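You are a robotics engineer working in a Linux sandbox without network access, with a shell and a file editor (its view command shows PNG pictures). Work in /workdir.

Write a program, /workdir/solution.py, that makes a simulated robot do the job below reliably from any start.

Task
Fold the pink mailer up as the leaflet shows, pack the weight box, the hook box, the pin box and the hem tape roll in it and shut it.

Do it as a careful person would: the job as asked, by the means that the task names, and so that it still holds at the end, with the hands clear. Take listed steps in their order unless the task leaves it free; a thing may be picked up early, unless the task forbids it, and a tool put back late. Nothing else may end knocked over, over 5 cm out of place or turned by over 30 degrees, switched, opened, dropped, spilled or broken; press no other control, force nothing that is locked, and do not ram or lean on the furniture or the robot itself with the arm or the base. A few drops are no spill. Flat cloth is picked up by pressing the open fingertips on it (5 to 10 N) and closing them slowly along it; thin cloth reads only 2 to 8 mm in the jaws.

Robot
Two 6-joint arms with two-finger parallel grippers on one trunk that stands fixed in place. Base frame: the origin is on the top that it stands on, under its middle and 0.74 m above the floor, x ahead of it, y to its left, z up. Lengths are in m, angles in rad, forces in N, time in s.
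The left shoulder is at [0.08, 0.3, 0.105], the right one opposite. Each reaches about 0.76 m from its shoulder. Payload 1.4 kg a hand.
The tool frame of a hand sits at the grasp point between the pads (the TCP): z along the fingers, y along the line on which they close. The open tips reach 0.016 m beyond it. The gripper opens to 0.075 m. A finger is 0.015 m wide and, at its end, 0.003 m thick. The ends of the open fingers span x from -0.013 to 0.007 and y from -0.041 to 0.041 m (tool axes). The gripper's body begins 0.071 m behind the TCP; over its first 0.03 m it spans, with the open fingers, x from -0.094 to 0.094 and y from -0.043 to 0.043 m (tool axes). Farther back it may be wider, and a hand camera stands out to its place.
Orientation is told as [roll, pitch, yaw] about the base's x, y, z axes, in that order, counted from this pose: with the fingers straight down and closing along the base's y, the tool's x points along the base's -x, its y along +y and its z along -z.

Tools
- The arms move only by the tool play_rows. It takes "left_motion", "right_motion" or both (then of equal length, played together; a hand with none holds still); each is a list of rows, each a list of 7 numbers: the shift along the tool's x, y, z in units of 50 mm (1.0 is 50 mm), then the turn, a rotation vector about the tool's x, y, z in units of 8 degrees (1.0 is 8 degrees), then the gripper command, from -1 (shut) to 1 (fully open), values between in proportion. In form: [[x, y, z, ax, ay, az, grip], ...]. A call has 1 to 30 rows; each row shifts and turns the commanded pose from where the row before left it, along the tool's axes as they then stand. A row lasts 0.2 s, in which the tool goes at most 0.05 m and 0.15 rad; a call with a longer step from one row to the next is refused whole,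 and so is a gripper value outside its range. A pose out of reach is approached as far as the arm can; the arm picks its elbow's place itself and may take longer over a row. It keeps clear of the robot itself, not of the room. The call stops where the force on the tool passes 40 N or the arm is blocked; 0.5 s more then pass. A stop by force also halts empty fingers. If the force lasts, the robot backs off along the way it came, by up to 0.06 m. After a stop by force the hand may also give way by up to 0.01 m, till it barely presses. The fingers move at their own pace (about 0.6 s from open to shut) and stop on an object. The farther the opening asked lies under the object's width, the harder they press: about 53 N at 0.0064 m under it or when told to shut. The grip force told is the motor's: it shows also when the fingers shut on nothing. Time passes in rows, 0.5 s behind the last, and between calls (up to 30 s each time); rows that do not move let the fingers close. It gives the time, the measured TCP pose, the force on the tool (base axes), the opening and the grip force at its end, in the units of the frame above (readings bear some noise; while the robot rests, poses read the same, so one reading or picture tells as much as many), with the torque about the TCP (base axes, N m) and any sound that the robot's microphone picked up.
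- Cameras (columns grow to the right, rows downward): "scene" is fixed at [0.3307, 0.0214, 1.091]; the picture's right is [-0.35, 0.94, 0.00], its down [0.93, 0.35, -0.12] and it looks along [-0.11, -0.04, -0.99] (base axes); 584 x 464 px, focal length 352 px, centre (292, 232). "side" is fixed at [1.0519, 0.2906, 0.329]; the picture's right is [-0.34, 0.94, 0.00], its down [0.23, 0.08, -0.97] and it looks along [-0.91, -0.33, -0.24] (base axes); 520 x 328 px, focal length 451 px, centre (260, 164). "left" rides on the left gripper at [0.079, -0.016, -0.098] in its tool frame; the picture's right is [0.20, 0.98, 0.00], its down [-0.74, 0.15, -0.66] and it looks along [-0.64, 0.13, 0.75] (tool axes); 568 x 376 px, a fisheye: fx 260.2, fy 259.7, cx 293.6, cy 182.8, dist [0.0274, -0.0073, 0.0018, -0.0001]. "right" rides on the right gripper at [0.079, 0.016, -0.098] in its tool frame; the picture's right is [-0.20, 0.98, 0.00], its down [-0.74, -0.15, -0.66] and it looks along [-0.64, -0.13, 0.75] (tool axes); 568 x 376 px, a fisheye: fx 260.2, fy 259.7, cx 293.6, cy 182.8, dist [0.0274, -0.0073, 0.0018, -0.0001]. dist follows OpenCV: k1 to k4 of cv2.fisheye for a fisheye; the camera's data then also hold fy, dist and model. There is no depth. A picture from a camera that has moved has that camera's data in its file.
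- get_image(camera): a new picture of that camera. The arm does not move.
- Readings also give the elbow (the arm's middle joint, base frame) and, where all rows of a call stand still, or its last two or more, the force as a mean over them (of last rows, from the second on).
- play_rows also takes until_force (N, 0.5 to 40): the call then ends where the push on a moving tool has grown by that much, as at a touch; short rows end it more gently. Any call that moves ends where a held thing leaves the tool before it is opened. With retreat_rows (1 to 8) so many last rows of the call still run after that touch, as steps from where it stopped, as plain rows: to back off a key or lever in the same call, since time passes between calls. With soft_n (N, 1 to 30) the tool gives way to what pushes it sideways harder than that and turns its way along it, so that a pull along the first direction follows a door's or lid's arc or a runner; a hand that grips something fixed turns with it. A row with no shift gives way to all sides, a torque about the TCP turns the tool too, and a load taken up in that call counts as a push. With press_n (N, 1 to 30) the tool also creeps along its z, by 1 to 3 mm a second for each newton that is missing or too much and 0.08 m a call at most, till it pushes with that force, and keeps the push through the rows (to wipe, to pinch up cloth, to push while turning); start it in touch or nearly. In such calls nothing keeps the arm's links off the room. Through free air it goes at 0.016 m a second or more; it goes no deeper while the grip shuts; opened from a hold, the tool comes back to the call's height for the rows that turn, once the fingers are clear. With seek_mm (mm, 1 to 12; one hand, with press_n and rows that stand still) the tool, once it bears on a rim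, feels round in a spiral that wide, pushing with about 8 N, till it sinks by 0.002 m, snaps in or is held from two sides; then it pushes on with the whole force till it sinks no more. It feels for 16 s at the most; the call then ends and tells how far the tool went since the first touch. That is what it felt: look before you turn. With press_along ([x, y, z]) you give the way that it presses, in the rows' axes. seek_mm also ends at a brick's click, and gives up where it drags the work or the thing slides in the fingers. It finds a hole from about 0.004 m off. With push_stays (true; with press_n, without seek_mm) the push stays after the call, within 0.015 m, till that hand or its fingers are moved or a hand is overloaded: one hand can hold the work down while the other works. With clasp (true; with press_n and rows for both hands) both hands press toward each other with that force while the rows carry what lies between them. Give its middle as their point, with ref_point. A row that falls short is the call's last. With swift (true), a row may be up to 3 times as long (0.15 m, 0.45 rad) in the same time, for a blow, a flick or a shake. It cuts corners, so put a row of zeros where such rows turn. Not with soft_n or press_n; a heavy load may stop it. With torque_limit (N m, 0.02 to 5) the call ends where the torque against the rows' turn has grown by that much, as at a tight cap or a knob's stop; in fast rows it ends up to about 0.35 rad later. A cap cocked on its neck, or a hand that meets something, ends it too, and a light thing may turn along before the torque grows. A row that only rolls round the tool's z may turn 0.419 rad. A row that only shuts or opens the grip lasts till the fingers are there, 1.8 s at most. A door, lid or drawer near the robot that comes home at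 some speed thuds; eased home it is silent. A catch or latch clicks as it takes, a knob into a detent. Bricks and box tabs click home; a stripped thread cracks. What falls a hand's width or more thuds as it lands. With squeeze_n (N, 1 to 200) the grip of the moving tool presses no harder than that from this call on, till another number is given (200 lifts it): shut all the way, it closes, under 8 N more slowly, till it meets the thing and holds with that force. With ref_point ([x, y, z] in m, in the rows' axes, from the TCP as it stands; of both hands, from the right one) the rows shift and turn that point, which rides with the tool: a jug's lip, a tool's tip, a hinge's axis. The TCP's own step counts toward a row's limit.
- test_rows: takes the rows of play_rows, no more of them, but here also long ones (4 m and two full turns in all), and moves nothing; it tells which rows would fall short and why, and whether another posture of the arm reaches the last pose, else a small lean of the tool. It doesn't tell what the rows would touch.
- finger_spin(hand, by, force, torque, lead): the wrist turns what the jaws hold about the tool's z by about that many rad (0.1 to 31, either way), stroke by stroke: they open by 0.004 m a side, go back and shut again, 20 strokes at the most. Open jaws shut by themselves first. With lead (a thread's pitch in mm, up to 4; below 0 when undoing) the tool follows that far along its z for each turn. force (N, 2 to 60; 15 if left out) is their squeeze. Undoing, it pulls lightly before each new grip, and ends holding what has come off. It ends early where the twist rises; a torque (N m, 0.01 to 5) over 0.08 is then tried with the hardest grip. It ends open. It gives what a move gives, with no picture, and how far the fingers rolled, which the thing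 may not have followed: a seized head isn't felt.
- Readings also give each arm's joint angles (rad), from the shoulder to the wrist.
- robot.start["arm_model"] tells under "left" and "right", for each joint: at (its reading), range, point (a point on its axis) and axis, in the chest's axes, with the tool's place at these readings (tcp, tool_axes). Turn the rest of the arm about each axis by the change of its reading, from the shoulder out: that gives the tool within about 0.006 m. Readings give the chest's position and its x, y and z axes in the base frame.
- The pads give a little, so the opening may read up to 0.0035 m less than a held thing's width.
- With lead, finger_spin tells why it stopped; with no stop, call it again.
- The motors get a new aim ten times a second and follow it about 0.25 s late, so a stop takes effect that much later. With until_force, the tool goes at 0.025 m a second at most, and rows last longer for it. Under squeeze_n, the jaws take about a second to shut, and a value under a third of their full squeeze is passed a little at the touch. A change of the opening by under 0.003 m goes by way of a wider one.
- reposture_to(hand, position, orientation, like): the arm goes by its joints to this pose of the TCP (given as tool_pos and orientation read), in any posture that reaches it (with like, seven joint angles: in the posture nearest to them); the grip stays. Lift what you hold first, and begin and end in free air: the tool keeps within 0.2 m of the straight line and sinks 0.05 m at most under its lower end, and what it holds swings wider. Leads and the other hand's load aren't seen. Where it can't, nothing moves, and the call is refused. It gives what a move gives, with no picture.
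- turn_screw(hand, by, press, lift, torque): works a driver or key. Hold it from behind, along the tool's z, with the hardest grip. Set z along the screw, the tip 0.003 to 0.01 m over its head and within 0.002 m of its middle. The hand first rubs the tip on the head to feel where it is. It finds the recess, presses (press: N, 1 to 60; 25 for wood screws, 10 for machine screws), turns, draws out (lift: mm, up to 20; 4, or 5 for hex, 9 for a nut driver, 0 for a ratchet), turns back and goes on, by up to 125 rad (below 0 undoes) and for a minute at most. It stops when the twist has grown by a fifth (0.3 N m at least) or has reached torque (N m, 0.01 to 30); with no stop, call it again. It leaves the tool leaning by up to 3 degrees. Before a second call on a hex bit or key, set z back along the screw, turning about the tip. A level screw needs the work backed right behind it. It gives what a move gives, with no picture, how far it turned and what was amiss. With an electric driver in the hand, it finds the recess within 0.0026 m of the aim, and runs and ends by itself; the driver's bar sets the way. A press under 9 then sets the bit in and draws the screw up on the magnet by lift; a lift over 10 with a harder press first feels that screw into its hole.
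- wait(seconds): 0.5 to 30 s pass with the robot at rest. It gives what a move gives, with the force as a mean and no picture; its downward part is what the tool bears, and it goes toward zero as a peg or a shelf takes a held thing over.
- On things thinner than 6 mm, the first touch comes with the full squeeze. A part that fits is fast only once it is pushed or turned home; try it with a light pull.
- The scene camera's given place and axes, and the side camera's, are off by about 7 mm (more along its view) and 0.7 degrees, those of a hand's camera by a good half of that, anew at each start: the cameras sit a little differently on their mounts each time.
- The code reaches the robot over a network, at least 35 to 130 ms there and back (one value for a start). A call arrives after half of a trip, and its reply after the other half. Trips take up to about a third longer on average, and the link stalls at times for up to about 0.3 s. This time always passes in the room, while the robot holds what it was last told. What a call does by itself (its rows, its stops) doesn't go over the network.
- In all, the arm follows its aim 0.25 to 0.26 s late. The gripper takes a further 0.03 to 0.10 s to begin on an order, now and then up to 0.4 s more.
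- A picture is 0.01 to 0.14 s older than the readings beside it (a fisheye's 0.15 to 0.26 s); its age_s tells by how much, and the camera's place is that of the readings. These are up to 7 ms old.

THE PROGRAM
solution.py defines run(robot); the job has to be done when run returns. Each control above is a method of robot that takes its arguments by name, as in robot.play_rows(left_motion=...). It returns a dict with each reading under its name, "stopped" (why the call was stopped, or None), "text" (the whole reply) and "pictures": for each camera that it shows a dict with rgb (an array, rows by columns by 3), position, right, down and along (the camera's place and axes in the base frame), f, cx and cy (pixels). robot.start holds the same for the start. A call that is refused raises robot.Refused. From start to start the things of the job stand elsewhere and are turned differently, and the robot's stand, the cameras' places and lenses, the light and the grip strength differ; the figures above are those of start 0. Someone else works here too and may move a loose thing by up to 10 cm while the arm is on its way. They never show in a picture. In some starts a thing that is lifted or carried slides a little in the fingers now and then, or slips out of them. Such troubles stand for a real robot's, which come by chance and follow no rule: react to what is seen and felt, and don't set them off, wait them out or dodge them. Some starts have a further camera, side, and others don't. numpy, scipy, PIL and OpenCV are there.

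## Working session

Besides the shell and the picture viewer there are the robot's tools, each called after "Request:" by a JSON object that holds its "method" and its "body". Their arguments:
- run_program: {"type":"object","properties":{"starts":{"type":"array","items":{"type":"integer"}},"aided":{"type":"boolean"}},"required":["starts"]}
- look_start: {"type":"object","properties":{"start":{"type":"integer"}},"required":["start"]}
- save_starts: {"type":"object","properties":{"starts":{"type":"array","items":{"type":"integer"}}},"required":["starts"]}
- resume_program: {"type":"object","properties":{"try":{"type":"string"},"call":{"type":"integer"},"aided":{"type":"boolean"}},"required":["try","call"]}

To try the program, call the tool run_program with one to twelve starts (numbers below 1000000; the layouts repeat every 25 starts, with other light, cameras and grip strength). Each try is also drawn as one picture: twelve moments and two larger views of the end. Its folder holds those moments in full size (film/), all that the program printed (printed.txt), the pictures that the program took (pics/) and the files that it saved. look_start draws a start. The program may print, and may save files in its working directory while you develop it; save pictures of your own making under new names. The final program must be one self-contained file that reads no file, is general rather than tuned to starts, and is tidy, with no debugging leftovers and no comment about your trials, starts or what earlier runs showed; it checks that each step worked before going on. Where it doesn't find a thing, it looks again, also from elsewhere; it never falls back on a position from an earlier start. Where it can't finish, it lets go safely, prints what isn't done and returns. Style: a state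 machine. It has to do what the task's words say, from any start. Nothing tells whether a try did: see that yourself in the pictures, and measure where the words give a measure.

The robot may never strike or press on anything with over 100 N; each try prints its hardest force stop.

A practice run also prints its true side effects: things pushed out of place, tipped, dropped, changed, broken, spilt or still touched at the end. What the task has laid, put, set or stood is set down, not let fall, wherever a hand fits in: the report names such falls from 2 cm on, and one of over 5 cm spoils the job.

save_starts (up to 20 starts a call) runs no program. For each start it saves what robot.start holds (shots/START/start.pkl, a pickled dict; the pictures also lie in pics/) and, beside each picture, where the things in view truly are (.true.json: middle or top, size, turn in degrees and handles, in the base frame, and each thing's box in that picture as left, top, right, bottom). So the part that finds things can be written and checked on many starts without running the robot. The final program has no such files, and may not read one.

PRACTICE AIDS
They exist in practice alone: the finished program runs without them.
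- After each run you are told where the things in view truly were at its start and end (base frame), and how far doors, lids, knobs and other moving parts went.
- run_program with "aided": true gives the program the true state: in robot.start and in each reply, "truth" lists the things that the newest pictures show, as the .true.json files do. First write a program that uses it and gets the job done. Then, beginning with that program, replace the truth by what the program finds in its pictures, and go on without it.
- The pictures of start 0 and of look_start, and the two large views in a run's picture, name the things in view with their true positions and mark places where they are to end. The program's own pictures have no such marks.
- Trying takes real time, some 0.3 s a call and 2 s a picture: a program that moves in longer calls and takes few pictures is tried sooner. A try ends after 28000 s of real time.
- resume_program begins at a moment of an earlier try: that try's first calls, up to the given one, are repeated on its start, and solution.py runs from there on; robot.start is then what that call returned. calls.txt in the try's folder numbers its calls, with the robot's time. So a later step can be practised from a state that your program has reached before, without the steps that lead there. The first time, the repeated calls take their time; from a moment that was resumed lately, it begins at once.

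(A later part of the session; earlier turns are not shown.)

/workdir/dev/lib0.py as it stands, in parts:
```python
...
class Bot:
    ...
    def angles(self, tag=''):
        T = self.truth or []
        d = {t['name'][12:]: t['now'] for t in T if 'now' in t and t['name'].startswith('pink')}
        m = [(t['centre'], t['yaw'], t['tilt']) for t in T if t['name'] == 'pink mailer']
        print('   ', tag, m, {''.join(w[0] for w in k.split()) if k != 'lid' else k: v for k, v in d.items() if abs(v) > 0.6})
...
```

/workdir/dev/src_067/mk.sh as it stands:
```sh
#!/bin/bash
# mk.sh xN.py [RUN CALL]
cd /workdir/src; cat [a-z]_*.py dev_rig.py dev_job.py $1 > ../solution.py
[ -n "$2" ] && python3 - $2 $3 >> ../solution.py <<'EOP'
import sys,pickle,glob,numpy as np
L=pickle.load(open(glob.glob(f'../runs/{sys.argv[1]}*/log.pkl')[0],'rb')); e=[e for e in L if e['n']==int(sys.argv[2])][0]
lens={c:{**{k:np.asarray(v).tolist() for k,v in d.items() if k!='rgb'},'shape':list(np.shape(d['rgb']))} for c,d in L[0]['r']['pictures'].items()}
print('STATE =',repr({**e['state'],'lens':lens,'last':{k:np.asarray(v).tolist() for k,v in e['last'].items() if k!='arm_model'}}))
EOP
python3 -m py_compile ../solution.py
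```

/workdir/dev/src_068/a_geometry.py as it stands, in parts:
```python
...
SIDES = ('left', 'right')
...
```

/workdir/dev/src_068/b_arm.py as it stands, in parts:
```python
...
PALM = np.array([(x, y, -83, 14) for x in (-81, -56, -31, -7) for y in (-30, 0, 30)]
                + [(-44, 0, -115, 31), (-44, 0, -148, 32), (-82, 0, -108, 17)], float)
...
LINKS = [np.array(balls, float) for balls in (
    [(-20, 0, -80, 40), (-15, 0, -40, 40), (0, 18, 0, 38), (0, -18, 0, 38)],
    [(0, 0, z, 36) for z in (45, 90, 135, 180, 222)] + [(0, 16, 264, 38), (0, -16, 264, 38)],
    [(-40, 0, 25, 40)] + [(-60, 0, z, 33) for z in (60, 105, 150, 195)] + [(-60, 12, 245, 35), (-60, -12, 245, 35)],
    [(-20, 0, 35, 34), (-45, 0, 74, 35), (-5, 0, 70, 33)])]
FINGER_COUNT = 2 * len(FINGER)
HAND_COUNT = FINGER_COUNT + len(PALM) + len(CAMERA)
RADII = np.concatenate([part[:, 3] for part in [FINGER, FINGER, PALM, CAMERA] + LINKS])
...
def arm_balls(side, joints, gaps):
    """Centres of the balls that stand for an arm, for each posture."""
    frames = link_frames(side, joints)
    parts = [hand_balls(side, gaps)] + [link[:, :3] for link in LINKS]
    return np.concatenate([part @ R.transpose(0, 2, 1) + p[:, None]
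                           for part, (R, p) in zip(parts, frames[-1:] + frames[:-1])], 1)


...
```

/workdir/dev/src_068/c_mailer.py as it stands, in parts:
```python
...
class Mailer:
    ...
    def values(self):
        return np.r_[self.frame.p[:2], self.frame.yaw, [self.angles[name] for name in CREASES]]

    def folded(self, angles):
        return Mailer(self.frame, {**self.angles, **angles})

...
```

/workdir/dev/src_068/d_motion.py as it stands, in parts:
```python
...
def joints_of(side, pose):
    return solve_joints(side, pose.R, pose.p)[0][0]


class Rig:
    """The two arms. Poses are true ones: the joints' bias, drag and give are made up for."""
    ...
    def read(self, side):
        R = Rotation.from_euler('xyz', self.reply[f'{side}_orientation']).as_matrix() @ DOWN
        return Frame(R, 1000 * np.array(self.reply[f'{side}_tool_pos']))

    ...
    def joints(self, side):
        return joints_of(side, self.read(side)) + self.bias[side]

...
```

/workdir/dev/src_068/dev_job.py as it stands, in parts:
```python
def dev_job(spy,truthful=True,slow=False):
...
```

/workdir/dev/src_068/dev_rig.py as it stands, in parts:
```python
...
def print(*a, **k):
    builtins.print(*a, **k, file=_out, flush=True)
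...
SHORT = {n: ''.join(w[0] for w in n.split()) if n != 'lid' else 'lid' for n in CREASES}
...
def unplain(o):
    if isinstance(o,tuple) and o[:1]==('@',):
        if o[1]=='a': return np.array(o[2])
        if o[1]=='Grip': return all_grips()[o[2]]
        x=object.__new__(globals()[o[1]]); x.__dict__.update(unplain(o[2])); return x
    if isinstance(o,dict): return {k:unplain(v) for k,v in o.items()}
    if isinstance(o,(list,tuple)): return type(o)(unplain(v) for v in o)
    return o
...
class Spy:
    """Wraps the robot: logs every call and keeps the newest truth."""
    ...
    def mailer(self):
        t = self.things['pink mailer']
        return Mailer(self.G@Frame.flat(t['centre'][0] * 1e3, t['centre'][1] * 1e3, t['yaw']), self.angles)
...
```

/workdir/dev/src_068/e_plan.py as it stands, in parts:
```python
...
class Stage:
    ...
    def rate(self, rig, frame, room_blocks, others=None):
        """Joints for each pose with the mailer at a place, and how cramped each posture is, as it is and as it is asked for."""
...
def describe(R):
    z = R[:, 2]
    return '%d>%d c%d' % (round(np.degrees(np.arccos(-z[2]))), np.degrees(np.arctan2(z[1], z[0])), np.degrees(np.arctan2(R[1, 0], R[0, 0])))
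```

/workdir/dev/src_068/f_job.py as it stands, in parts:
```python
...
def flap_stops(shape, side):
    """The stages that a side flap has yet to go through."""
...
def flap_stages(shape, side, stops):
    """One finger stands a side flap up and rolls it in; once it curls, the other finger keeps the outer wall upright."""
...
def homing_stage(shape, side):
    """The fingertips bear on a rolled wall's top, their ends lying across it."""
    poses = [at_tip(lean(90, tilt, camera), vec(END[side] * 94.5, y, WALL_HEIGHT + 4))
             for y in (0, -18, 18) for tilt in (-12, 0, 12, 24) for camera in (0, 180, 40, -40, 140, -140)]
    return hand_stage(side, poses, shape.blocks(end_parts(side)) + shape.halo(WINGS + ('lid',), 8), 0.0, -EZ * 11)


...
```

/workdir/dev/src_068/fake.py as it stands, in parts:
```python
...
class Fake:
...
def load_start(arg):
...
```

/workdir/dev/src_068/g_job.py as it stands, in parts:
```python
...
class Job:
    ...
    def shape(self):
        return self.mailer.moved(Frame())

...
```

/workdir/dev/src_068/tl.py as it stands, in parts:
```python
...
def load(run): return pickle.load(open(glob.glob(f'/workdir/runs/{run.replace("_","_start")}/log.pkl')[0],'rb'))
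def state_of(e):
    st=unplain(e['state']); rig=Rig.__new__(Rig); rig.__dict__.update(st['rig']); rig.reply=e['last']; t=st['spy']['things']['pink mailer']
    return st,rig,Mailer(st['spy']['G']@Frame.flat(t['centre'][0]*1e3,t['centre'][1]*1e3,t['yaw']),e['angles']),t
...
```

```bash
cd /workdir/src; cat b_arm.py dev_job.py dev_rig.py fake.py x4.py x5.py mk.sh fk.sh oo.sh
```

```text
# ---------------------------------------------------------------- the arms
# Joints: heading, shoulder, elbow, wrist pitch, wrist yaw, roll.

BASE = {'left': vec(60, 300, 0), 'right': vec(60, -300, 0)}
MIRROR = {'left': -1, 'right': 1}
SHOULDER = vec(20, 0, 105)
UPPER_ARM = 264.0
FOREARM = vec(-60, 0, 245)
WRIST = 74.0
HAND = vec(44, 0, 166)
LOW = vec(-2.1, -1.53, 0.04, -1.535, -1.535, -2.059)
HIGH = vec(2.1, 2.05, 3.05, 1.535, 1.535, 2.059)
STIFFNESS = vec(80, 80, 80, 10, 10, 10) * 1000
DRAG = np.radians([0.22, 0.5, 0.5, 0.4, 0.38, 0.4])
FULL_GAP = 75.0
TIP = vec(-1, 0, 16)
POST_RADIUS = 32.0
ARMS_APART = 8.0
FEET = [(Frame(p=base), vec(-42, -99, -100), vec(42, 99, 57)) for base in BASE.values()]


def link_frames(side, joints):
    """Axes and origins of turret, upper arm, forearm, wrist and tool."""
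    q = np.atleast_2d(joints)
    turret = about_axis(2, q[:, 0])
    upper, fore, wrist = (turret @ about_axis(1, q[:, 1:k].sum(1)) for k in (2, 3, 4))
    tool = wrist @ about_axis(0, q[:, 4]) @ about_axis(2, q[:, 5])
    shoulder = BASE[side] + turret @ SHOULDER
    elbow = shoulder + upper[:, :, 2] * UPPER_ARM
    pitch = elbow + fore @ FOREARM
    tcp = pitch + wrist[:, :, 2] * WRIST + tool @ HAND
    return [(turret, shoulder), (upper, shoulder), (fore, elbow), (wrist, pitch), (tool, tcp)]


def tool_frame(side, joints):
    R, p = link_frames(side, joints)[-1]
    return Frame(R[0], p[0])


def joint_axes(side, joints):
    """For each posture, the direction of each joint's axis and a point on it, and the fingertips' place."""
    _, (upper, shoulder), (_, elbow), (wrist, pitch), (tool, tcp) = link_frames(side, joints)
    centre, level = pitch + wrist[:, :, 2] * WRIST, upper[:, :, 1]
    return (np.stack([0 * level + EZ, level, level, level, wrist[:, :, 0], tool[:, :, 2]], 1),
            np.stack([0 * level + BASE[side], shoulder, elbow, pitch, centre, centre], 1), tcp + tool @ TIP)


def tip_motion(side, joints):
    """For each posture, how the fingertips move with each joint (6 by 3)."""
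    axes, places, tips = joint_axes(side, joints)
    return np.cross(axes, tips[:, None] - places)


def straining(side, joints, push):
    """The joints to ask for so that the soft arm, held at these, pushes with a force."""
    return joints + np.reshape(tip_motion(side, joints) @ push / STIFFNESS, np.shape(joints))


def wrist_reach(joints):
    """How far out from the arm's foot the wrist's centre is."""
    q = np.cumsum(np.atleast_2d(joints)[:, 1:4], 1)
    return (SHOULDER[0] + UPPER_ARM * np.sin(q[:, 0]) + FOREARM[2] * np.sin(q[:, 1]) + FOREARM[0] * np.cos(q[:, 1])
            + WRIST * np.sin(q[:, 2]))


def solve_joints(side, R, p):
    """Joints for tool poses, and how far (rad) each posture is inside the limits."""
    R, p = np.reshape(R, (-1, 3, 3)), np.reshape(p, (-1, 3))
    centre = p - R @ HAND - BASE[side]
    heading = np.arctan2(centre[:, 1], centre[:, 0])
    local = about_axis(2, -heading) @ R
    pitch = np.arctan2(local[:, 0, 2], local[:, 2, 2])
    pitch = (pitch + 1) % (2 * np.pi) - 1
    yaw = -np.arcsin(np.clip(local[:, 1, 2], -1, 1))
    rest = about_axis(0, -yaw) @ about_axis(1, -pitch) @ local
    roll = np.arctan2(rest[:, 1, 0], rest[:, 0, 0])
    out = np.hypot(centre[:, 0], centre[:, 1]) - WRIST * np.sin(pitch) - SHOULDER[0]
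    up = centre[:, 2] - WRIST * np.cos(pitch) - SHOULDER[2]
    fore = np.linalg.norm(FOREARM)
    cosine = (out ** 2 + up ** 2 - UPPER_ARM ** 2 - fore ** 2) / (2 * UPPER_ARM * fore)
    bend = np.arccos(np.clip(cosine, -1, 1))
    shoulder = np.arctan2(out, up) - np.arctan2(fore * np.sin(bend), UPPER_ARM + fore * np.cos(bend))
    elbow = bend + np.arctan2(-FOREARM[0], FOREARM[2])
    q = np.column_stack([heading, shoulder, elbow, pitch - shoulder - elbow, yaw, roll])
    room = np.minimum(q - LOW, HIGH - q).min(1)
    return q, np.min([room, 2 * (0.97 - cosine), (np.hypot(centre[:, 0], centre[:, 1]) - 70) / 200], 0)


def finger_balls():
    balls = []
    for z, thick, back in ((13, 4, -8), (7, 5, -12), (0, 6, -19), (-8, 7, -27), (-17, 10, -36),
                           (-28, 14, -47), (-41, 19, -60), (-56, 26, -82)):
        r = thick / 2
        count = int(np.ceil((7 - back - thick) / max(1.3 * thick, 9))) + 1
        balls += [(x, r, z, r) for x in np.linspace(back + r, 7 - r, count)]
    return np.array(balls + [(-86, 9, -65, 9), (-86, 20, -65, 9), (-1, 20, -65, 8)], float)


FINGER = finger_balls()
PALM = np.array([(x, y, -83, 14) for x in (-81, -56, -31, -7) for y in (-30, 0, 30)]
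                + [(-44, 0, -115, 31), (-44, 0, -148, 32), (-82, 0, -108, 17)], float)
CAMERA = np.array([(x, 0.12 * x + 5, -118, 8) for x in (-2, 14, 30, 46, 62)] + [(86, 17, -110, 19)], float)
LINKS = [np.array(balls, float) for balls in (
    [(-20, 0, -80, 40), (-15, 0, -40, 40), (0, 18, 0, 38), (0, -18, 0, 38)],
    [(0, 0, z, 36) for z in (45, 90, 135, 180, 222)] + [(0, 16, 264, 38), (0, -16, 264, 38)],
    [(-40, 0, 25, 40)] + [(-60, 0, z, 33) for z in (60, 105, 150, 195)] + [(-60, 12, 245, 35), (-60, -12, 245, 35)],
    [(-20, 0, 35, 34), (-45, 0, 74, 35), (-5, 0, 70, 33)])]
FINGER_COUNT = 2 * len(FINGER)
HAND_COUNT = FINGER_COUNT + len(PALM) + len(CAMERA)
RADII = np.concatenate([part[:, 3] for part in [FINGER, FINGER, PALM, CAMERA] + LINKS])
MARGINS = np.concatenate([0.17 * (TIP[2] - FINGER[:, 2])] * 2 + [np.full(len(RADII) - FINGER_COUNT, 15.0)])
MOVING = np.r_[0:HAND_COUNT, HAND_COUNT + len(LINKS[0]):len(RADII)]
BEHIND_HAND = MOVING[HAND_COUNT:]
OUTER = np.flatnonzero(np.r_[np.tile(np.isin(FINGER[:, 2], (13, -17, -41, -56)), 2), np.ones(len(RADII) - FINGER_COUNT)])


def hand_balls(side, gaps):
    """Centres, in the tool's frame, of the balls that stand for a hand, for each finger gap."""
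    finger = FINGER[:, :3] + np.reshape(gaps, (-1, 1, 1)) / 2 * EY
    fixed = np.vstack([PALM[:, :3], CAMERA[:, :3] * [1, MIRROR[side], 1]])
    return np.concatenate([finger, finger * [1, -1, 1], np.broadcast_to(fixed, (len(finger),) + fixed.shape)], 1)


def arm_balls(side, joints, gaps):
    """Centres of the balls that stand for an arm, for each posture."""
    frames = link_frames(side, joints)
    parts = [hand_balls(side, gaps)] + [link[:, :3] for link in LINKS]
    return np.concatenate([part @ R.transpose(0, 2, 1) + p[:, None]
                           for part, (R, p) in zip(parts, frames[-1:] + frames[:-1])], 1)


def ball_gaps(a, a_radii, b, b_radii):
    """The least gap between two sets of balls, for each posture."""
    square = (a ** 2).sum(-1)[..., :, None] + (b ** 2).sum(-1)[..., None, :] - 2 * a @ np.swapaxes(b, -1, -2)
    return (np.sqrt(np.maximum(square, 0)) - a_radii[:, None] - b_radii).min((-1, -2))


def robot_gaps(balls, other_balls=None):
    """The least gap to the camera post, the arm's own turret and the other arm's postures."""
    balls, radii = balls[:, OUTER], RADII[OUTER]
    post = (np.hypot(balls[..., 0], balls[..., 1]) - radii - POST_RADIUS).min(-1)
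    hand, turret = OUTER < HAND_COUNT, (OUTER >= HAND_COUNT) & (OUTER < HAND_COUNT + len(LINKS[0]) + len(LINKS[1]))
    gaps = np.minimum(post, ball_gaps(balls[:, hand], radii[hand], balls[:, turret], radii[turret]))
    for other in () if other_balls is None else other_balls:
        gaps = np.minimum(gaps, ball_gaps(balls, radii, other[OUTER], radii) - ARMS_APART)
    return gaps
def dev_job(spy,truthful=True,slow=False):
    job=spy.job=Job(spy); rig,eyes=job.rig,job.eyes; fake=isinstance(spy.robot,globals().get('Fake',int))
    if STATE:
        for o,k in ((job,'job'),(rig,'rig'),(eyes,'eyes')): o.__dict__.update(unplain(STATE[k]))
        if job.tray[1][2]==0: job.tray[1][2]=-100
        if 'folding' in STATE['job']: rig.clicks=0
    shown=dict(spy.angles); real_track=getattr(eyes,'track',None); real_calibrate=eyes.calibrate; real_spot=job.spot
    true=lambda n:spy.G@Frame(about(EZ,spy.things[n]['yaw']),vec(*spy.things[n]['centre'][:2],spy.things[n].get('foot_top_z',[0])[0])*1e3)
    def track(pictures,expected,doubt,*a,**k):
        if fake: return expected[0]
        if 'pink mailer' not in spy.things: return real_track(pictures,expected,doubt,*a,**k)
        truth=spy.mailer(); got=real_track(pictures,expected,doubt,*a,**k)
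        LOOKS.append(plain(dict(n=spy.n,cameras=[p.camera for p in pictures],expected=expected,doubt=doubt,truth=truth,fresh=sorted(spy.fresh),got=got,number=spy.number,a=a,k=k)))
        changed=[n for n in spy.fresh if abs(spy.angles[n]-shown[n])>4]; shown.update({n:spy.angles[n] for n in changed})
        if truthful:
            if changed or slow: spy.tell('',None if slow else changed)
            return Mailer(truth.frame,{**expected[0].angles,**{n:truth.angles[n] for n in spy.fresh}})
        d=truth.frame.inverse()@got.frame; bad={SHORT[n]:round(got.angles[n]-truth.angles[n]) for n in spy.fresh if abs(got.angles[n]-truth.angles[n])>8}
        off=np.linalg.norm(d.p)>4.5 or abs(d.yaw)>2
        if changed or bad or off or slow: spy.tell((f'OFF {d.p[:2]} {d.yaw:.1f} ' if off else '')+(str(bad) if bad else ''),None if slow else changed)
        return got
    eyes.track=track
    if fake: eyes.stray=lambda p:np.zeros(3)
    def calibrate(pictures,blank):
        if not fake: blank=real_calibrate(pictures,blank)
        if 'pink mailer' in spy.things:
            if fake: return spy.mailer()
            d=spy.mailer().frame; spy.G=blank.frame@d.inverse(); print('   gauge',blank.frame.p[:2]-d.p[:2],round(spy.G.yaw,1),'edges',min(n for n,_ in eyes.note[:-2]),max(e or 9 for _,e in eyes.note[:-2]),*[np.degrees(rig.bias[c]).round().astype(int).tolist() for c in SIDES])
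        return blank
    eyes.calibrate=calibrate
    def spot(name,pictures,near,reach):
        if fake: job.notions[name]=moved.get(name) or true(name); NOTIONS[name].score=1; return True
        found=real_spot(name,pictures,near,reach)
        if name in spy.things:
            d=true(name).inverse()@job.notions[name] if found else None
            if not found or np.linalg.norm(d.p[:2])>4 or spy.things[name]['tilt']>3: print('    spot',spy.n,name,pictures[0].camera,found and d.p[:2],round(NOTIONS[name].score,2),'tilt',spy.things[name]['tilt'],job.mailer.frame.local(true(name).p).round())
        return found
    job.spot=spot; moved={}; real_transfer=job.transfer
    def transfer(name,*a): real_transfer(name,*a); moved[name]=job.notions[name]
    job.transfer=transfer
    if fake:
        globals()['find_tray']=lambda pictures:Frame.flat(*true('notions order tray').p[:2],spy.things['notions order tray']['yaw'])
        spy.robot.job=job
        def follow(stages,*a,**k):
            for aims in stages: rig.play(rig.paired_rows(aims))
        rig.follow=follow
    R=lambda:job.mailer.frame.R.T
    def run(side,aims):
        for k,a in enumerate(aims):
            rig.move(side,[a]); spy.tell(f'{k} err {R()@(rig.pose(side)(TIP)-a.pose(TIP))} load {R()@rig.load(side)} |{np.linalg.norm(a.push):.1f}|')
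    def together(aims):
        rig.play(rig.paired_rows(aims),True); side=next(iter(aims)); a=aims[side]
        spy.tell(f'err {R()@(rig.pose(side)(TIP)-a.pose(TIP))} load {R()@rig.load(side)} ff {R()@a.push} gap {a.gap:.0f}/{rig.gap(side):.1f}')
    rig.watch=lambda lags,extra: slow and spy.tell(' '.join(f'{s[0]} lag {R()@l} x {R()@extra[s]} ff {R()@(rig.told[s].push-extra[s])}' for s,l in lags.items()))
    if slow and not fake: job.together=together; job.run=run
    return job
def dev_states(spy,job,until=None,tries=3):
    states=states_of(job)
    for k,s in enumerate(states):
        def act(k=k,a=s.act,s=s):
            spy.number=k; print('   @',k,spy.n,round(spy.last['t']))
            if type(spy.robot).__name__=='Fake' and s.tries==1: spy.robot.keep(spy)
            try: a()
            except Trouble as e: print('   in',[x.name for x in traceback.extract_tb(e.__traceback__)][2:]); raise
        s.act=act
        if k<spy.number and not any(s.name in t.needs for t in states[spy.number:]): s.done=lambda:True
    left=work_through(job,states[:until],tries); print('LEFT',[s.name for s in left][:1])
    if 'pink mailer' in spy.things and not type(spy.robot).__name__=='Fake':
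        F=spy.mailer().frame; spy.fresh=set(CREASES); spy.tell('END'); print('    ',[(n[:4],F.local(spy.G(np.array(t['centre'])*1e3)).round().astype(int).tolist(),t['tilt']) for n,t in spy.things.items() if n in NOTIONS])


import pickle, builtins, time, base64, zlib, traceback
_out = open('out.txt', 'w')
def print(*a, **k):
    builtins.print(*a, **k, file=_out, flush=True)
np.set_printoptions(precision=1, suppress=True, linewidth=200)
LOG = []; LOOKS = []; STATE = None; STATES = []
SHORT = {n: ''.join(w[0] for w in n.split()) if n != 'lid' else 'lid' for n in CREASES}
def plain(o):
    """Objects as builtins, so that they pickle anywhere."""
    if isinstance(o,(Frame,Mailer,Aim)): return ('@',type(o).__name__,plain(o.__dict__))
    if isinstance(o,Grip): return ('@','Grip',all_grips().index(o))
    if isinstance(o,np.ndarray): return ('@','a',o.tolist())
    if isinstance(o,np.generic): return o.item()
    if isinstance(o,dict): return {k:plain(v) for k,v in o.items()}
    if isinstance(o,(list,tuple)): return type(o)(plain(v) for v in o)
    return o
def unplain(o):
    if isinstance(o,tuple) and o[:1]==('@',):
        if o[1]=='a': return np.array(o[2])
        if o[1]=='Grip': return all_grips()[o[2]]
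        x=object.__new__(globals()[o[1]]); x.__dict__.update(unplain(o[2])); return x
    if isinstance(o,dict): return {k:unplain(v) for k,v in o.items()}
    if isinstance(o,(list,tuple)): return type(o)(unplain(v) for v in o)
    return o
def all_grips(): return FRONT_GRIPS+STEEP_GRIPS+sum(EAR_GRIPS.values(),[])+sum(END_GRIPS.values(),[])+sum(TUCK_GRIPS.values(),[])
class Spy:
    """Wraps the robot: logs every call and keeps the newest truth."""
    def __init__(self, robot):
        self.robot, self.start, self.Refused = robot, robot.start, robot.Refused
        self.job = None; self.n = 0; self.angles = dict.fromkeys(CREASES, 0.0); self.things = {}; self.fresh = set(); self.last = robot.start; self.G=Frame(); self.number=0
        if STATE: self.__dict__.update(unplain(STATE['spy'])); self.start={**STATE['last'],**robot.start,'pictures':{c:dict(d,rgb=np.zeros(d['shape'])) for c,d in STATE['lens'].items()}}; self.last=self.start
        self.take(robot.start); LOG.append(dict(n=self.n, name='start', r=self.start))
    def take(self, r):
        for t in r.get('truth') or []:
            self.things[t['name']] = t
            if t['name'].startswith('pink') and 'now' in t: self.angles[t['name'][12:]] = t['now']; self.fresh.add(t['name'][12:])
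    def __getattr__(self, name):
        def call(**kw):
            r = getattr(self.robot, name)(**kw); self.n += 1
            if 'left_tool_pos' in r: self.last = r; self.fresh = set()
            self.take(r); slim={k:v for k,v in r.items() if k not in('truth','text')}
            if name=='get_image': slim['pictures']={c:dict(d,rgb=cv2.imencode('.png',np.asarray(d['rgb']),[cv2.IMWRITE_PNG_COMPRESSION,1])[1].tobytes()) for c,d in r['pictures'].items()}
            LOG.append(dict(n=self.n, name=name, kw=kw, r=slim, last={k:v for k,v in self.last.items() if k not in('truth','text','pictures')}, angles=dict(self.angles), fresh=set(self.fresh), state=self.state()))
            odd = [k + ': ' + str(r[k])[:150] for k in r if not (k.startswith(('left_', 'right_', 'chest')) or 'joints allow' in k or k in ('text', 't', 'truth', 'pictures', 'stopped', 'stops so far', 'arm_model', 'taken'))]
            if r.get('stopped') or odd: print('   !', self.n, r.get('stopped'), odd)
            return r
        return call
    def state(self):
        j=self.job; pick=lambda o,*skip:plain({k:v for k,v in o.__dict__.items() if k not in skip and not callable(v) or isinstance(v,Frame)})
        return dict(job=pick(j,'rig','eyes'),rig=pick(j.rig,'robot','reply','random'),eyes=pick(j.eyes,'rig','lenses'),
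            spy=plain(dict(n=self.n,G=self.G,number=self.number,angles=self.angles,things={k:v for k,v in self.things.items() if k in ('pink mailer','notions order tray') or k in NOTIONS})))
    def mailer(self):
        t = self.things['pink mailer']
        return Mailer(self.G@Frame.flat(t['centre'][0] * 1e3, t['centre'][1] * 1e3, t['yaw']), self.angles)
    def tell(self, tag='', only=None):
        t = self.things.get('pink mailer')
        if t: print(f'  [{self.n} t={self.last["t"]:.0f}] {tag}', [round(v * 1e3) for v in t['centre'][:2]], t['yaw'], 'tilt', t['tilt'], ' '.join(f'{SHORT[k]}={v:.0f}' for k, v in self.angles.items() if abs(v) > 1.5 and k in self.fresh and (only is None or k in only)))
def run(robot):
    global STATE
    if STATES:
        print(list(robot.start))
        if 'left_tool_pos' in robot.start: key=lambda S:sum(np.abs(np.subtract(S['last'][k],robot.start[k])).sum() for k in ('left_tool_pos','right_tool_pos'))
        else: key=lambda S:min(abs(S['lens'][c]['f']-d['f'])+abs(S['lens'][c]['cx']-d['cx']) for c,d in robot.start['pictures'].items())
        STATE=min(STATES,key=key)
    spy = Spy(robot)
    try:
        main(spy)
    except Exception:
        print(traceback.format_exc()[-900:])
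    finally:
        pickle.dump(LOG, open('log.pkl', 'wb')); pickle.dump(LOOKS, open('looks.pkl', 'wb'))
"""Kinematic stand-in for the robot, to dry-run solution.py offline."""
import pickle,sys,numpy as np
exec(open('/workdir/solution.py').read())
import sys; _out=sys.stdout; LOG=type('N',(),{'append':lambda *a:None})()
class Fake:
    class Refused(Exception): pass
    def __init__(self,start):
        self.start=start; self.r=dict(start); rig=Rig(self); self.T={s:rig.read(s) for s in SIDES}; self.r['stopped']=None
    def put(self,s,T,gap):
        q,room=solve_joints(s,T.R,T.p); q=q[0]; m=MIRROR[s]
        if room[0]<-2e-2: print('   FAKE: out of reach',s,np.round(q,2).tolist())
        self.T[s]=T; self.r[s+'_tool_pos']=list(T.p/1e3); self.r[s+'_orientation']=list(Rotation.from_matrix(T.R@DOWN).as_euler('xyz'))
        self.r[s+'_joint angles']=[m*q[0],q[1],0,q[2],q[3],m*q[4]+np.pi/2,m*q[5]]; self.r[s+'_finger_gap']=self.squeeze(s,gap)/1e3
    def squeeze(self,s,gap):
        self.r['heard']='click' if gap<1 and self.job.rig.told[s].push[2]==-11 else None
        if not self.r['heard']: del self.r['heard']
        return next((n.width-1 for n in NOTIONS.values() if abs(gap-n.width+10)<1e-3),max(gap,2.5))
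    def play_rows(self,left_motion=None,right_motion=None,**kw):
        n=len(left_motion or right_motion); worst=1e9; low=1e9
        for k in range(n):
            for s,m in (('left',left_motion),('right',right_motion)):
                if m:
                    r=np.array(m[k]); assert np.linalg.norm(r[:3])<=1 and np.linalg.norm(r[3:6])*np.radians(8)<=.15
                    self.put(s,self.T[s]@Frame(turn(r[3:6]*np.radians(8)),r[:3]*50),(r[6]+1)*37.5)
            rig=Rig.__new__(Rig); rig.reply=self.r; rig.bias=self.job.rig.bias; b={s:arm_balls(s,rig.joints(s),rig.gap(s)) for s in SIDES}
            g=[robot_gaps(b['left'])[0],robot_gaps(b['right'])[0],robot_gaps(b['left'],b['right'])[0]+.01]
            if min(g)<worst: worst=min(g); who=['left','right','both'][np.argmin(g)],k,n,[rig.read(s).p.round().tolist() for s in SIDES]
            low=min(low,*[block_gaps(b[s][:,FINGER_COUNT:HAND_COUNT],RADII[FINGER_COUNT:HAND_COUNT],self.job.room[:2])[0] for s in SIDES])
        if worst<14 or low<6: print('   FAKE: robot gap %.0f, table gap %.0f'%(worst,low),who,[x.name for x in __import__('traceback').extract_stack()][5:-4])
        self.r['t']+=n*.2+.6; self.r=dict(self.r); return self.r
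    def keep(self,spy):
        if self.name.isdigit(): pickle.dump((spy.state(),{k:v for k,v in self.r.items() if k not in('pictures','truth')}),open(f'/tmp/fk_{self.name}@{spy.number}.pkl','wb'))
    def wait(self,seconds): self.r['t']+=seconds; return self.r
    def get_image(self,camera): return dict(pictures={camera:self.start['pictures'].get(camera)})
def load_start(arg):
    import json,glob
    global STATE
    if '@' in arg:
        STATE,r=pickle.load(open(f'/tmp/fk_{arg}.pkl','rb')); s=load_start(arg.split('@')[0]); s.pop('truth'); STATE.update(last={},lens={c:dict(d,shape=d['rgb'].shape) for c,d in s['pictures'].items()}); return {**s,**r}
    if ':' in arg:
        d,n=arg.split(':'); L=pickle.load(open(glob.glob(f'/workdir/runs/{d}*/log.pkl')[0],'rb')); e=[e for e in L if e['n']==int(n)][0]
        e['state']['job']['mailer']=L[int(n)+1]['state']['job']['mailer']; r={**L[0]['r'],**e['last']}; r.pop('truth',0); STATE={**e['state'],'last':{},'lens':{c:dict(d,shape=np.shape(d['rgb'])) for c,d in r['pictures'].items()}}; return r
    s=pickle.load(open(f'/workdir/shots/{arg}/start.pkl','rb')); s['truth']=sum([json.load(open(f))['things'] for f in glob.glob(f'/workdir/shots/{arg}/pics/*.true.json')],[]); return s
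if __name__=='__main__':
    for a in sys.argv[1:]:
        f=Fake(load_start(a)); t=time.time(); f.name=a
        try: main(Spy(f))
        except Trouble as e: print('TROUBLE',e,[x.name for x in __import__('traceback').extract_tb(e.__traceback__)][2:])
        print(a,'robot time',round(f.r['t']),'cpu',round(time.time()-t,1))
def main(spy):
    job=dev_job(spy,False); dev_states(spy,job,tries=2); job.clear_hands()
def main(spy):
    job=dev_job(spy,False,True); dev_states(spy,job,until=9,tries=2)
#!/bin/bash
# mk.sh xN.py [RUN CALL]...
cd /workdir/src; cat [a-z]_*.py dev_rig.py dev_job.py $1 > ../solution.py; shift
[ -n "$1" ] && python3 - "$@" >> ../solution.py <<'EOP'
import sys,pickle,glob,numpy as np
print('STATES = []')
for run,n in zip(sys.argv[1::2],sys.argv[2::2]):
    L=pickle.load(open(glob.glob(f'../runs/{run}*/log.pkl')[0],'rb')); e=[e for e in L if e['n']==int(n)][0]
    e['state']['job']['mailer']=L[int(n)+1]['state']['job']['mailer']
    lens={c:{**{k:np.asarray(v).tolist() for k,v in d.items() if k!='rgb'},'shape':list(np.shape(d['rgb']))} for c,d in L[0]['r']['pictures'].items()}
    print('STATES.append(',repr({**e['state'],'lens':lens,'last':{k:np.asarray(v).tolist() for k,v in e['last'].items() if k!='arm_model'}}),')')
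EOP
python3 -m py_compile ../solution.py
#!/bin/bash
# dry-run several starts, two at a time; show only what is odd
cd /workdir/src; printf '%s\n' "$@" | OMP_NUM_THREADS=1 xargs -P2 -I{} sh -c 'python3 fake.py {} > /tmp/fake_{}.txt 2>&1'
for n in "$@"; do awk '/^[a-z]/{s=$0} /FAKE|^  [a-z]|Error|line [0-9]|LEFT|robot time/{print "  " s ": " $0} /^   (station|stroke|hold|press|grip|backstop|way|carry)/{c=($1=="station"||$1=="stroke")?$3:($1=="grip")?$(NF-2):$2; if (c>70) print "  " s ":" substr($0,1,60)}' /tmp/fake_$n.txt | sed -E 's/ +/ /g' | cut -c1-150; done
#!/bin/bash
# oo.sh RUN start... : compact out.txt
r=$1; shift
for n in "$@"; do echo "== $n"; cat /workdir/runs/${r}_start$n/out.txt | grep -vE "^   (stroke|press|way|legs|hold|grip|backstop|carry|seen)" | sed -E "s/ +/ /g; s/\[ /[/g; s/ \]/]/g; s/ t=[0-9]+\]/]/; s/ tilt 0//; s/([0-9])\.[0-9]?([] ])/\1\2/g; s/'[a-z]+': -?([0-9]|1[0-4])(, |\})/\2/g; s/\{(, )*/{/; s/(, )+/,/g; s/\{\} //; s/'//g" | grep -vE "^ \[[0-9]+\] (\{.*\} )?\[[-0-9,]+\] -?[0-9]+ (tilt 1 )?$" | awk '/^[a-z]/{printf "\n%s",$0;next} /^ @/{printf " @%s",$3;next} {printf " |%s",$0}' | sed -E 's/ +/ /g; s/fold (in|up) the //; s/station [0-9]+ /st /g' | cut -c1-${W:-600}; echo; done
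```

```bash
cd /workdir/src; cat c_mailer.py; sed -n 1,60p a_geometry.py | head -5; cat /tmp/sub.py
```

```text
# ---------------------------------------------------------------- the mailer
# Its frame: the origin under the floor's middle, x along the front wall, y toward the lid.

CARD = 3.0
WALL_HEIGHT = 68.0
HALF_LENGTH, HALF_WIDTH = 98.0, 64.0
EAR_HINGE, WING_HINGE = 95.0, 87.0
TOP_HINGE, INNER_HINGE, FLAP_END = 163.5, 170.5, 233.0
LID_HINGE, TUCK_HINGE = 129.3, 254.0
END = {'left': -1, 'right': 1}


class Panel:
    """A piece of card: its outline on the flat blank and the crease that carries it."""

    def __init__(self, outline, parent=None, hinge=(0, 0), outward=(1, 0)):
        self.outline = np.column_stack([np.array(outline, float), np.full(len(outline), CARD / 2)])
        self.rim = np.vstack([np.linspace(a, b, int(np.linalg.norm(b - a) / 30) + 1, endpoint=False)
                              for a, b in zip(self.outline, np.roll(self.outline, -1, 0))])
        self.parent = parent
        self.hinge = vec(*hinge, CARD / 2)
        self.outward = vec(*outward, 0)
        self.axis = np.cross(self.outward, EZ)
        self.low, self.high = self.outline.min(0) - EZ * CARD / 2, self.outline.max(0) + EZ * CARD / 2


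def rectangle(x0, x1, y0, y1):
    return [(x0, y0), (x1, y0), (x1, y1), (x0, y1)]


def symmetric(half):
    return half + [(-x, y) for x, y in reversed(half)]


def cut_blank():
    panels = {
        'floor': Panel(rectangle(-HALF_LENGTH, HALF_LENGTH, -HALF_WIDTH, HALF_WIDTH)),
        'front wall': Panel(symmetric([(EAR_HINGE, -HALF_WIDTH), (EAR_HINGE, -128.5), (10.5, -128.5), (8.5, -122),
                                       (3.5, -118.5)]), 'floor', (0, -HALF_WIDTH), (0, -1)),
        'back wall': Panel(rectangle(-EAR_HINGE, EAR_HINGE, HALF_WIDTH, LID_HINGE),
                           'floor', (0, HALF_WIDTH), (0, 1)),
        'lid': Panel(rectangle(-WING_HINGE, WING_HINGE, LID_HINGE, TUCK_HINGE),
                     'back wall', (0, LID_HINGE), (0, 1)),
        'tuck flap': Panel(symmetric([(80, TUCK_HINGE), (80, 288), (77, 300), (69, 309), (57, 312)]),
                           'lid', (0, TUCK_HINGE), (0, 1)),
    }
    ear = [(EAR_HINGE, 67.5), (152, 67.5), (152, 111), (128, 126), (EAR_HINGE, 127)]
    wing = [(WING_HINGE, 131), (97, 135), (107, 142), (118, 154), (137, 186), (137, 228), (WING_HINGE, 247)]
    for side, s in END.items():
        def add(name, outline, parent, hinge):
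            panels[f'{side} {name}'] = Panel([(s * x, y) for x, y in outline], parent, (s * hinge, 0), (s, 0))
        add('front ear', [(x, -y) for x, y in ear], 'front wall', EAR_HINGE)
        add('back ear', ear, 'back wall', EAR_HINGE)
        add('outer wall', rectangle(HALF_LENGTH, TOP_HINGE, -66, 66), 'floor', HALF_LENGTH)
        add('wall top', rectangle(TOP_HINGE, INNER_HINGE, -62, 62), f'{side} outer wall', TOP_HINGE)
        add('inner wall', rectangle(INNER_HINGE, FLAP_END, -61.5, 61.5), f'{side} wall top', INNER_HINGE)
        add('lid wing', wing, 'lid', WING_HINGE)
    return panels


PANELS = cut_blank()
CREASES = list(PANELS)[1:]


def spring_back(peak):
    """The angle at which a crease comes to rest after a fold as far as `peak`."""
    return 0.55 * max(0.0, peak - 12)


def crease_torque(name, angle):
    """What it takes (N mm) to fold a crease this far for the first time."""
    panel = PANELS[name]
    pinched = 50 * max(0, angle - 134) if name in ('front wall', 'back wall') else 0
    return 1.3 * np.ptp(panel.outline @ panel.axis) * np.radians(angle - spring_back(angle)) + pinched


class Mailer:
    """Where the mailer lies and how far (degrees) each crease is folded."""

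    def __init__(self, frame, angles=None):
        self.frame = frame
        self.angles = {**dict.fromkeys(CREASES, 0.0), **(angles or {})}

    @staticmethod
    def of(values):
        return Mailer(Frame.flat(*values[:3]), dict(zip(CREASES, values[3:])))

    @property
    def values(self):
        return np.r_[self.frame.p[:2], self.frame.yaw, [self.angles[name] for name in CREASES]]

    def folded(self, angles):
        return Mailer(self.frame, {**self.angles, **angles})

    def panel_frames(self):
        """For each panel, the placement that takes its flat outline to where it is."""
        frames = {'floor': self.frame}
        for name in CREASES:
            panel = PANELS[name]
            R = about(panel.axis, self.angles[name])
            frames[name] = frames[panel.parent] @ Frame(R, panel.hinge - R @ panel.hinge)
        return frames

    def moved(self, frame):
        return Mailer(frame, self.angles)

    def balance(self):
        """The card's centre of mass."""
        frames = self.panel_frames()
        return np.average([frames[name]((panel.low + panel.high) / 2) for name, panel in PANELS.items()], 0,
                          [np.prod(panel.high - panel.low) for panel in PANELS.values()])

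    def rim_points(self):
        return np.vstack([frame(PANELS[name].rim) for name, frame in self.panel_frames().items()])

    def blocks(self, without=()):
        return [(frame, PANELS[name].low, PANELS[name].high)
                for name, frame in self.panel_frames().items() if name not in without]

    def halo(self, names, margin):
        frames = self.panel_frames()
        return [(frames[name], PANELS[name].low - margin, PANELS[name].high + margin) for name in names]


def block_gaps(balls, radii, blocks):
    """The least gap between balls and blocks (placement, low corner, high corner); below zero where they overlap."""
    points = np.ascontiguousarray(balls.reshape(-1, 3).T, np.float32)
    gaps = np.full(points.shape[1], np.inf, np.float32)
    for frame, low, high in blocks:
        middle, half = (high + low) / 2 + frame.p @ frame.R, (high - low) / 2
        beyond = np.abs(np.float32(frame.R.T) @ points - np.float32(middle)[:, None]) - np.float32(half)[:, None]
        gaps = np.minimum(gaps, np.sqrt((np.maximum(beyond, 0) ** 2).sum(0)) + np.minimum(beyond.max(0), 0))
    return (gaps.reshape(balls.shape[:-1]) - radii).min(-1)
"""Fold the pink mailer, pack the four sewing notions into it and shut it.

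Lengths are in millimetres and converted only where the robot is called.
"""
import cv2
def sub(f,a,b,n=1):
    s=open(f).read(); assert s.count(a)>=1,(f,a); s=s.replace(a,b) if n==0 else s.replace(a,b,n); open(f,'w').write(s)
```

```bash
cd /workdir/src; cat > /tmp/r1.py <<'EOF'
import sys; sys.argv=['x']; __name__='x'
exec(open('/workdir/src/fake.py').read())
f=Fake(load_start('068_start29:290')); f.name='x'; spy=Spy(f); job=dev_job(spy,False)
print({SHORT[k]:round(v) for k,v in job.mailer.angles.items()})
side='right'; straight=job.shape.folded({'back wall':91})
stops=flap_stops(straight,side); print(np.round(stops).tolist())
st=flap_stages(straight,side,stops)
for s in st: print(round(s.gap), s.cost.min().round(), np.round(s.rate(job.rig,job.mailer.frame,job.room)[1].min()), describe(s.axes[len(s.axes)//2]))
h=homing_stage(straight,side); print(h.cost.min())
EOF
./mk.sh x5.py; OMP_NUM_THREADS=1 python3 /tmp/r1.py
```

```text
Traceback (most recent call last):
  File "/tmp/r1.py", line 3, in <module>
    f=Fake(load_start('068_start29:290')); f.name='x'; spy=Spy(f); job=dev_job(spy,False)
           ~~~~~~~~~~^^^^^^^^^^^^^^^^^^^
  File "<string>", line 42, in load_start
IndexError: list index out of range
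```

```bash
cd /workdir/src; sed -i "s/L\[int(n)+1\]\['state'\]/[x for x in L if x['n']==int(n)+1][0]['state']/" fake.py mk.sh; OMP_NUM_THREADS=1 python3 /tmp/r1.py
```

```text
{'fw': 87, 'bw': 88, 'lid': -27, 'tf': -1, 'lfe': 90, 'lbe': 90, 'low': 90, 'lwt': 90, 'liw': 90, 'llw': 1, 'rfe': 91, 'rbe': 86, 'row': 53, 'rwt': 29, 'riw': 96, 'rlw': -1}
[[0.0, 53.0, 29.0, 96.0, 45.0, -26.0], [0.0, 53.0, 29.0, 96.0, 46.0, -3.0], [0.0, 62.0, 29.0, 96.0, 45.0, -2.0], [0.0, 86.0, 29.0, 96.0, 45.0, -2.0], [0.0, 90.0, 35.0, 96.0, 45.0, -2.0], [0.0, 90.0, 70.0, 96.0, 45.0, -2.0], [0.0, 90.0, 97.0, 96.0, 45.0, -2.0], [0.0, 90.0, 98.0, 96.0, 50.0, -2.0], [0.0, 90.0, 98.0, 96.0, 57.0, -2.0]]
70 0.0 0.0 53>180 c90
43 0.0 0.0 39>180 c90
42 0.0 0.0 31>180 c89
42 0.0 0.0 11>180 c89
40 1.0 1.0 10>180 c89
22 1.0 1.0 20>180 c89
2 0.0 2.0 46>180 c90
-2 1.0 1.0 25>0 c89
4 166.0 inf 89>0 c90
0.0
```

```bash
cd /workdir/src; cat tl.py; cat > /tmp/r2.py <<'EOF'
__name__='x'; exec(open('/workdir/src/tl.py').read())
L=load('069_26')
for x in L:
    if 277<=x['n']<=280 and x['name']=='play_rows':
        st,rig,m,t=state_of(x)
        def gap(a,b):
            A,B=a[0],b[0]; d=np.linalg.norm(A[:,None]-B,axis=2)-RADII[:,None]-RADII; i,j=np.unravel_index(d.argmin(),d.shape); return round(d.min()),int(i),int(j)
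        sent={s:arm_balls(s,joints_of(s,rig.sent[s]),rig.gap(s)) for s in SIDES}
        read={s:arm_balls(s,joints_of(s,rig.read(s)),rig.gap(s)) for s in SIDES}
        true={s:arm_balls(s,rig.joints(s),rig.gap(s)) for s in SIDES}
        print(x['n'],'sent',gap(*sent.values()),'read',gap(*read.values()),'true',gap(*true.values()),FINGER_COUNT,HAND_COUNT,[np.degrees(rig.bias[s]).round(1) for s in SIDES])
EOF
python3 /tmp/r2.py
```

```text
"""tl.py RUN_START a b [creases]: per call, true angles and the fingertips in the mailer's frame."""
exec(open('/workdir/src/lib.py').read())
exec(open('/workdir/src/dev_rig.py').read().split("class Spy")[0].replace("_out = open('out.txt', 'w')","_out=sys.stdout"))
def load(run): return pickle.load(open(glob.glob(f'/workdir/runs/{run.replace("_","_start")}/log.pkl')[0],'rb'))
def state_of(e):
    st=unplain(e['state']); rig=Rig.__new__(Rig); rig.__dict__.update(st['rig']); rig.reply=e['last']; t=st['spy']['things']['pink mailer']
    return st,rig,Mailer(st['spy']['G']@Frame.flat(t['centre'][0]*1e3,t['centre'][1]*1e3,t['yaw']),e['angles']),t
if __name__=='__main__':
    L=load(sys.argv[1]); a,b=map(int,sys.argv[2:4]); names=sys.argv[4].split(','); sides=[s for s in SIDES if s[0] in (sys.argv[5:] or ['lr'])[0]]
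    I=lambda v:' '.join('%d'%round(x) for x in v)
    for e in L:
        if a<=e['n']<=b and e['name'] not in('get_image','start'):
            st,rig,m,t=state_of(e); F=m.frame
            print(e['n'],I([*F.p[:2],F.yaw]),'t%d'%t['tilt'] if t['tilt'] else '',' '.join(f"{SHORT[n]}={e['angles'][n]:.0f}"+'?'*(n not in e['fresh']) for n in CREASES if SHORT[n] in names),
              *[f"| {s[0]} {I(F.local(rig.pose(s)(TIP)))} ({I(F.R.T@rig.lag(s))}) F {I(F.R.T@rig.load(s))} g{rig.gap(s):.0f}" for s in sides],e['r'].get('heard','') , 'STOP'*bool(e['r'].get('stopped')))
277 sent (97, 102, 27) read (109, 102, 27) true (113, 102, 27) 62 83 [array([ 0.5,  0.2,  0.3, -1.5,  1.4,  0.1]), array([-0.5, -0.6,  1.4, -1.7,  0.8,  0.8])]
278 sent (83, 102, 26) read (91, 102, 30) true (95, 102, 30) 62 83 [array([ 0.5,  0.2,  0.3, -1.5,  1.4,  0.1]), array([-0.5, -0.6,  1.4, -1.7,  0.8,  0.8])]
279 sent (17, 102, 102) read (44, 102, 102) true (48, 102, 102) 62 83 [array([ 0.5,  0.2,  0.3, -1.5,  1.4,  0.1]), array([-0.5, -0.6,  1.4, -1.7,  0.8,  0.8])]
280 sent (42, 102, 102) read (44, 102, 102) true (48, 102, 102) 62 83 [array([ 0.5,  0.2,  0.3, -1.5,  1.4,  0.1]), array([-0.5, -0.6,  1.4, -1.7,  0.8,  0.8])]
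```

```bash
cd /workdir/src; cat > /tmp/r3.py <<'EOF'
__name__='x'; exec(open('/workdir/src/tl.py').read())
import os
kind=lambda i:'finger' if i<FINGER_COUNT else 'palm' if i<FINGER_COUNT+len(PALM) else 'cam' if i<HAND_COUNT else ['turret','upper','fore','wrist'][np.searchsorted(np.cumsum([len(l) for l in LINKS]),i-HAND_COUNT,'right')]
best={}
for d in sorted(glob.glob('/workdir/runs/06[6-9]*')):
    L=pickle.load(open(d+'/log.pkl','rb'))
    for x in L:
        if x['name']!='play_rows': continue
        st=unplain(x['state']); rig=Rig.__new__(Rig); rig.__dict__.update(st['rig']); rig.reply=x['last']
        why=str([v for k,v in x['r'].items() if 'out of reach' in k])
        bad='other arm' in why
        if not bad and why!='[]': print(d[-11:],x['n'],why[:150])
        if len(x['kw'].get('left_motion') or x['kw'].get('right_motion'))==30: continue
        res=[]
        for f in (lambda s:rig.sent[s],rig.read):
            A,B=[arm_balls(s,joints_of(s,f(s)),rig.gap(s))[0] for s in SIDES]
            D=np.linalg.norm(A[:,None]-B,axis=2)-RADII[:,None]-RADII; i,j=np.unravel_index(D.argmin(),D.shape); res.append((round(D.min()),tuple(sorted((kind(i),kind(j))))))
        if bad: print('REFUSED',d[-11:],x['n'],res,why[:140])
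        elif res[0][0]<60: best.setdefault(res[0][1],[]).append(res[0][0])
for k,v in best.items(): print(k,sorted(v)[:12])
EOF
python3 /tmp/r3.py
```

```text
REFUSED /066_start4 119 [(20, ('finger', 'palm')), (32, ('palm', 'wrist'))] ['row 24 (row 24: the arm would meet the other arm; short by 0.011 m and 0.017 rad)']
REFUSED 069_start26 279 [(17, ('wrist', 'wrist')), (44, ('wrist', 'wrist'))] ['row 5 (row 5: the arm would meet the other arm; short by 0.006 m and 0.105 rad)']
('palm', 'wrist') [29, 47, 47, 47, 48, 49, 49, 49, 49, 49, 49, 49]
('finger', 'turret') [19, 21, 28, 31, 31, 31, 35, 49, 50, 50, 50, 51]
('cam', 'wrist') [25, 47, 58, 59]
('cam', 'palm') [32, 44, 52, 53]
('finger', 'finger') [25, 28, 31, 31, 33, 33, 36, 39, 41, 43, 44, 44]
('wrist', 'wrist') [34, 36, 37, 37, 38, 39, 40, 41, 42, 42, 42, 43]
('palm', 'palm') [46, 48, 52, 54, 55, 56, 58, 59]
('finger', 'palm') [26, 39, 54]
('palm', 'turret') [56, 57]
('finger', 'wrist') [30, 32, 32, 32, 43, 45, 45, 45, 46, 47, 48, 49]
('finger', 'upper') [42, 56]
('fore', 'wrist') [49, 54, 54]
```

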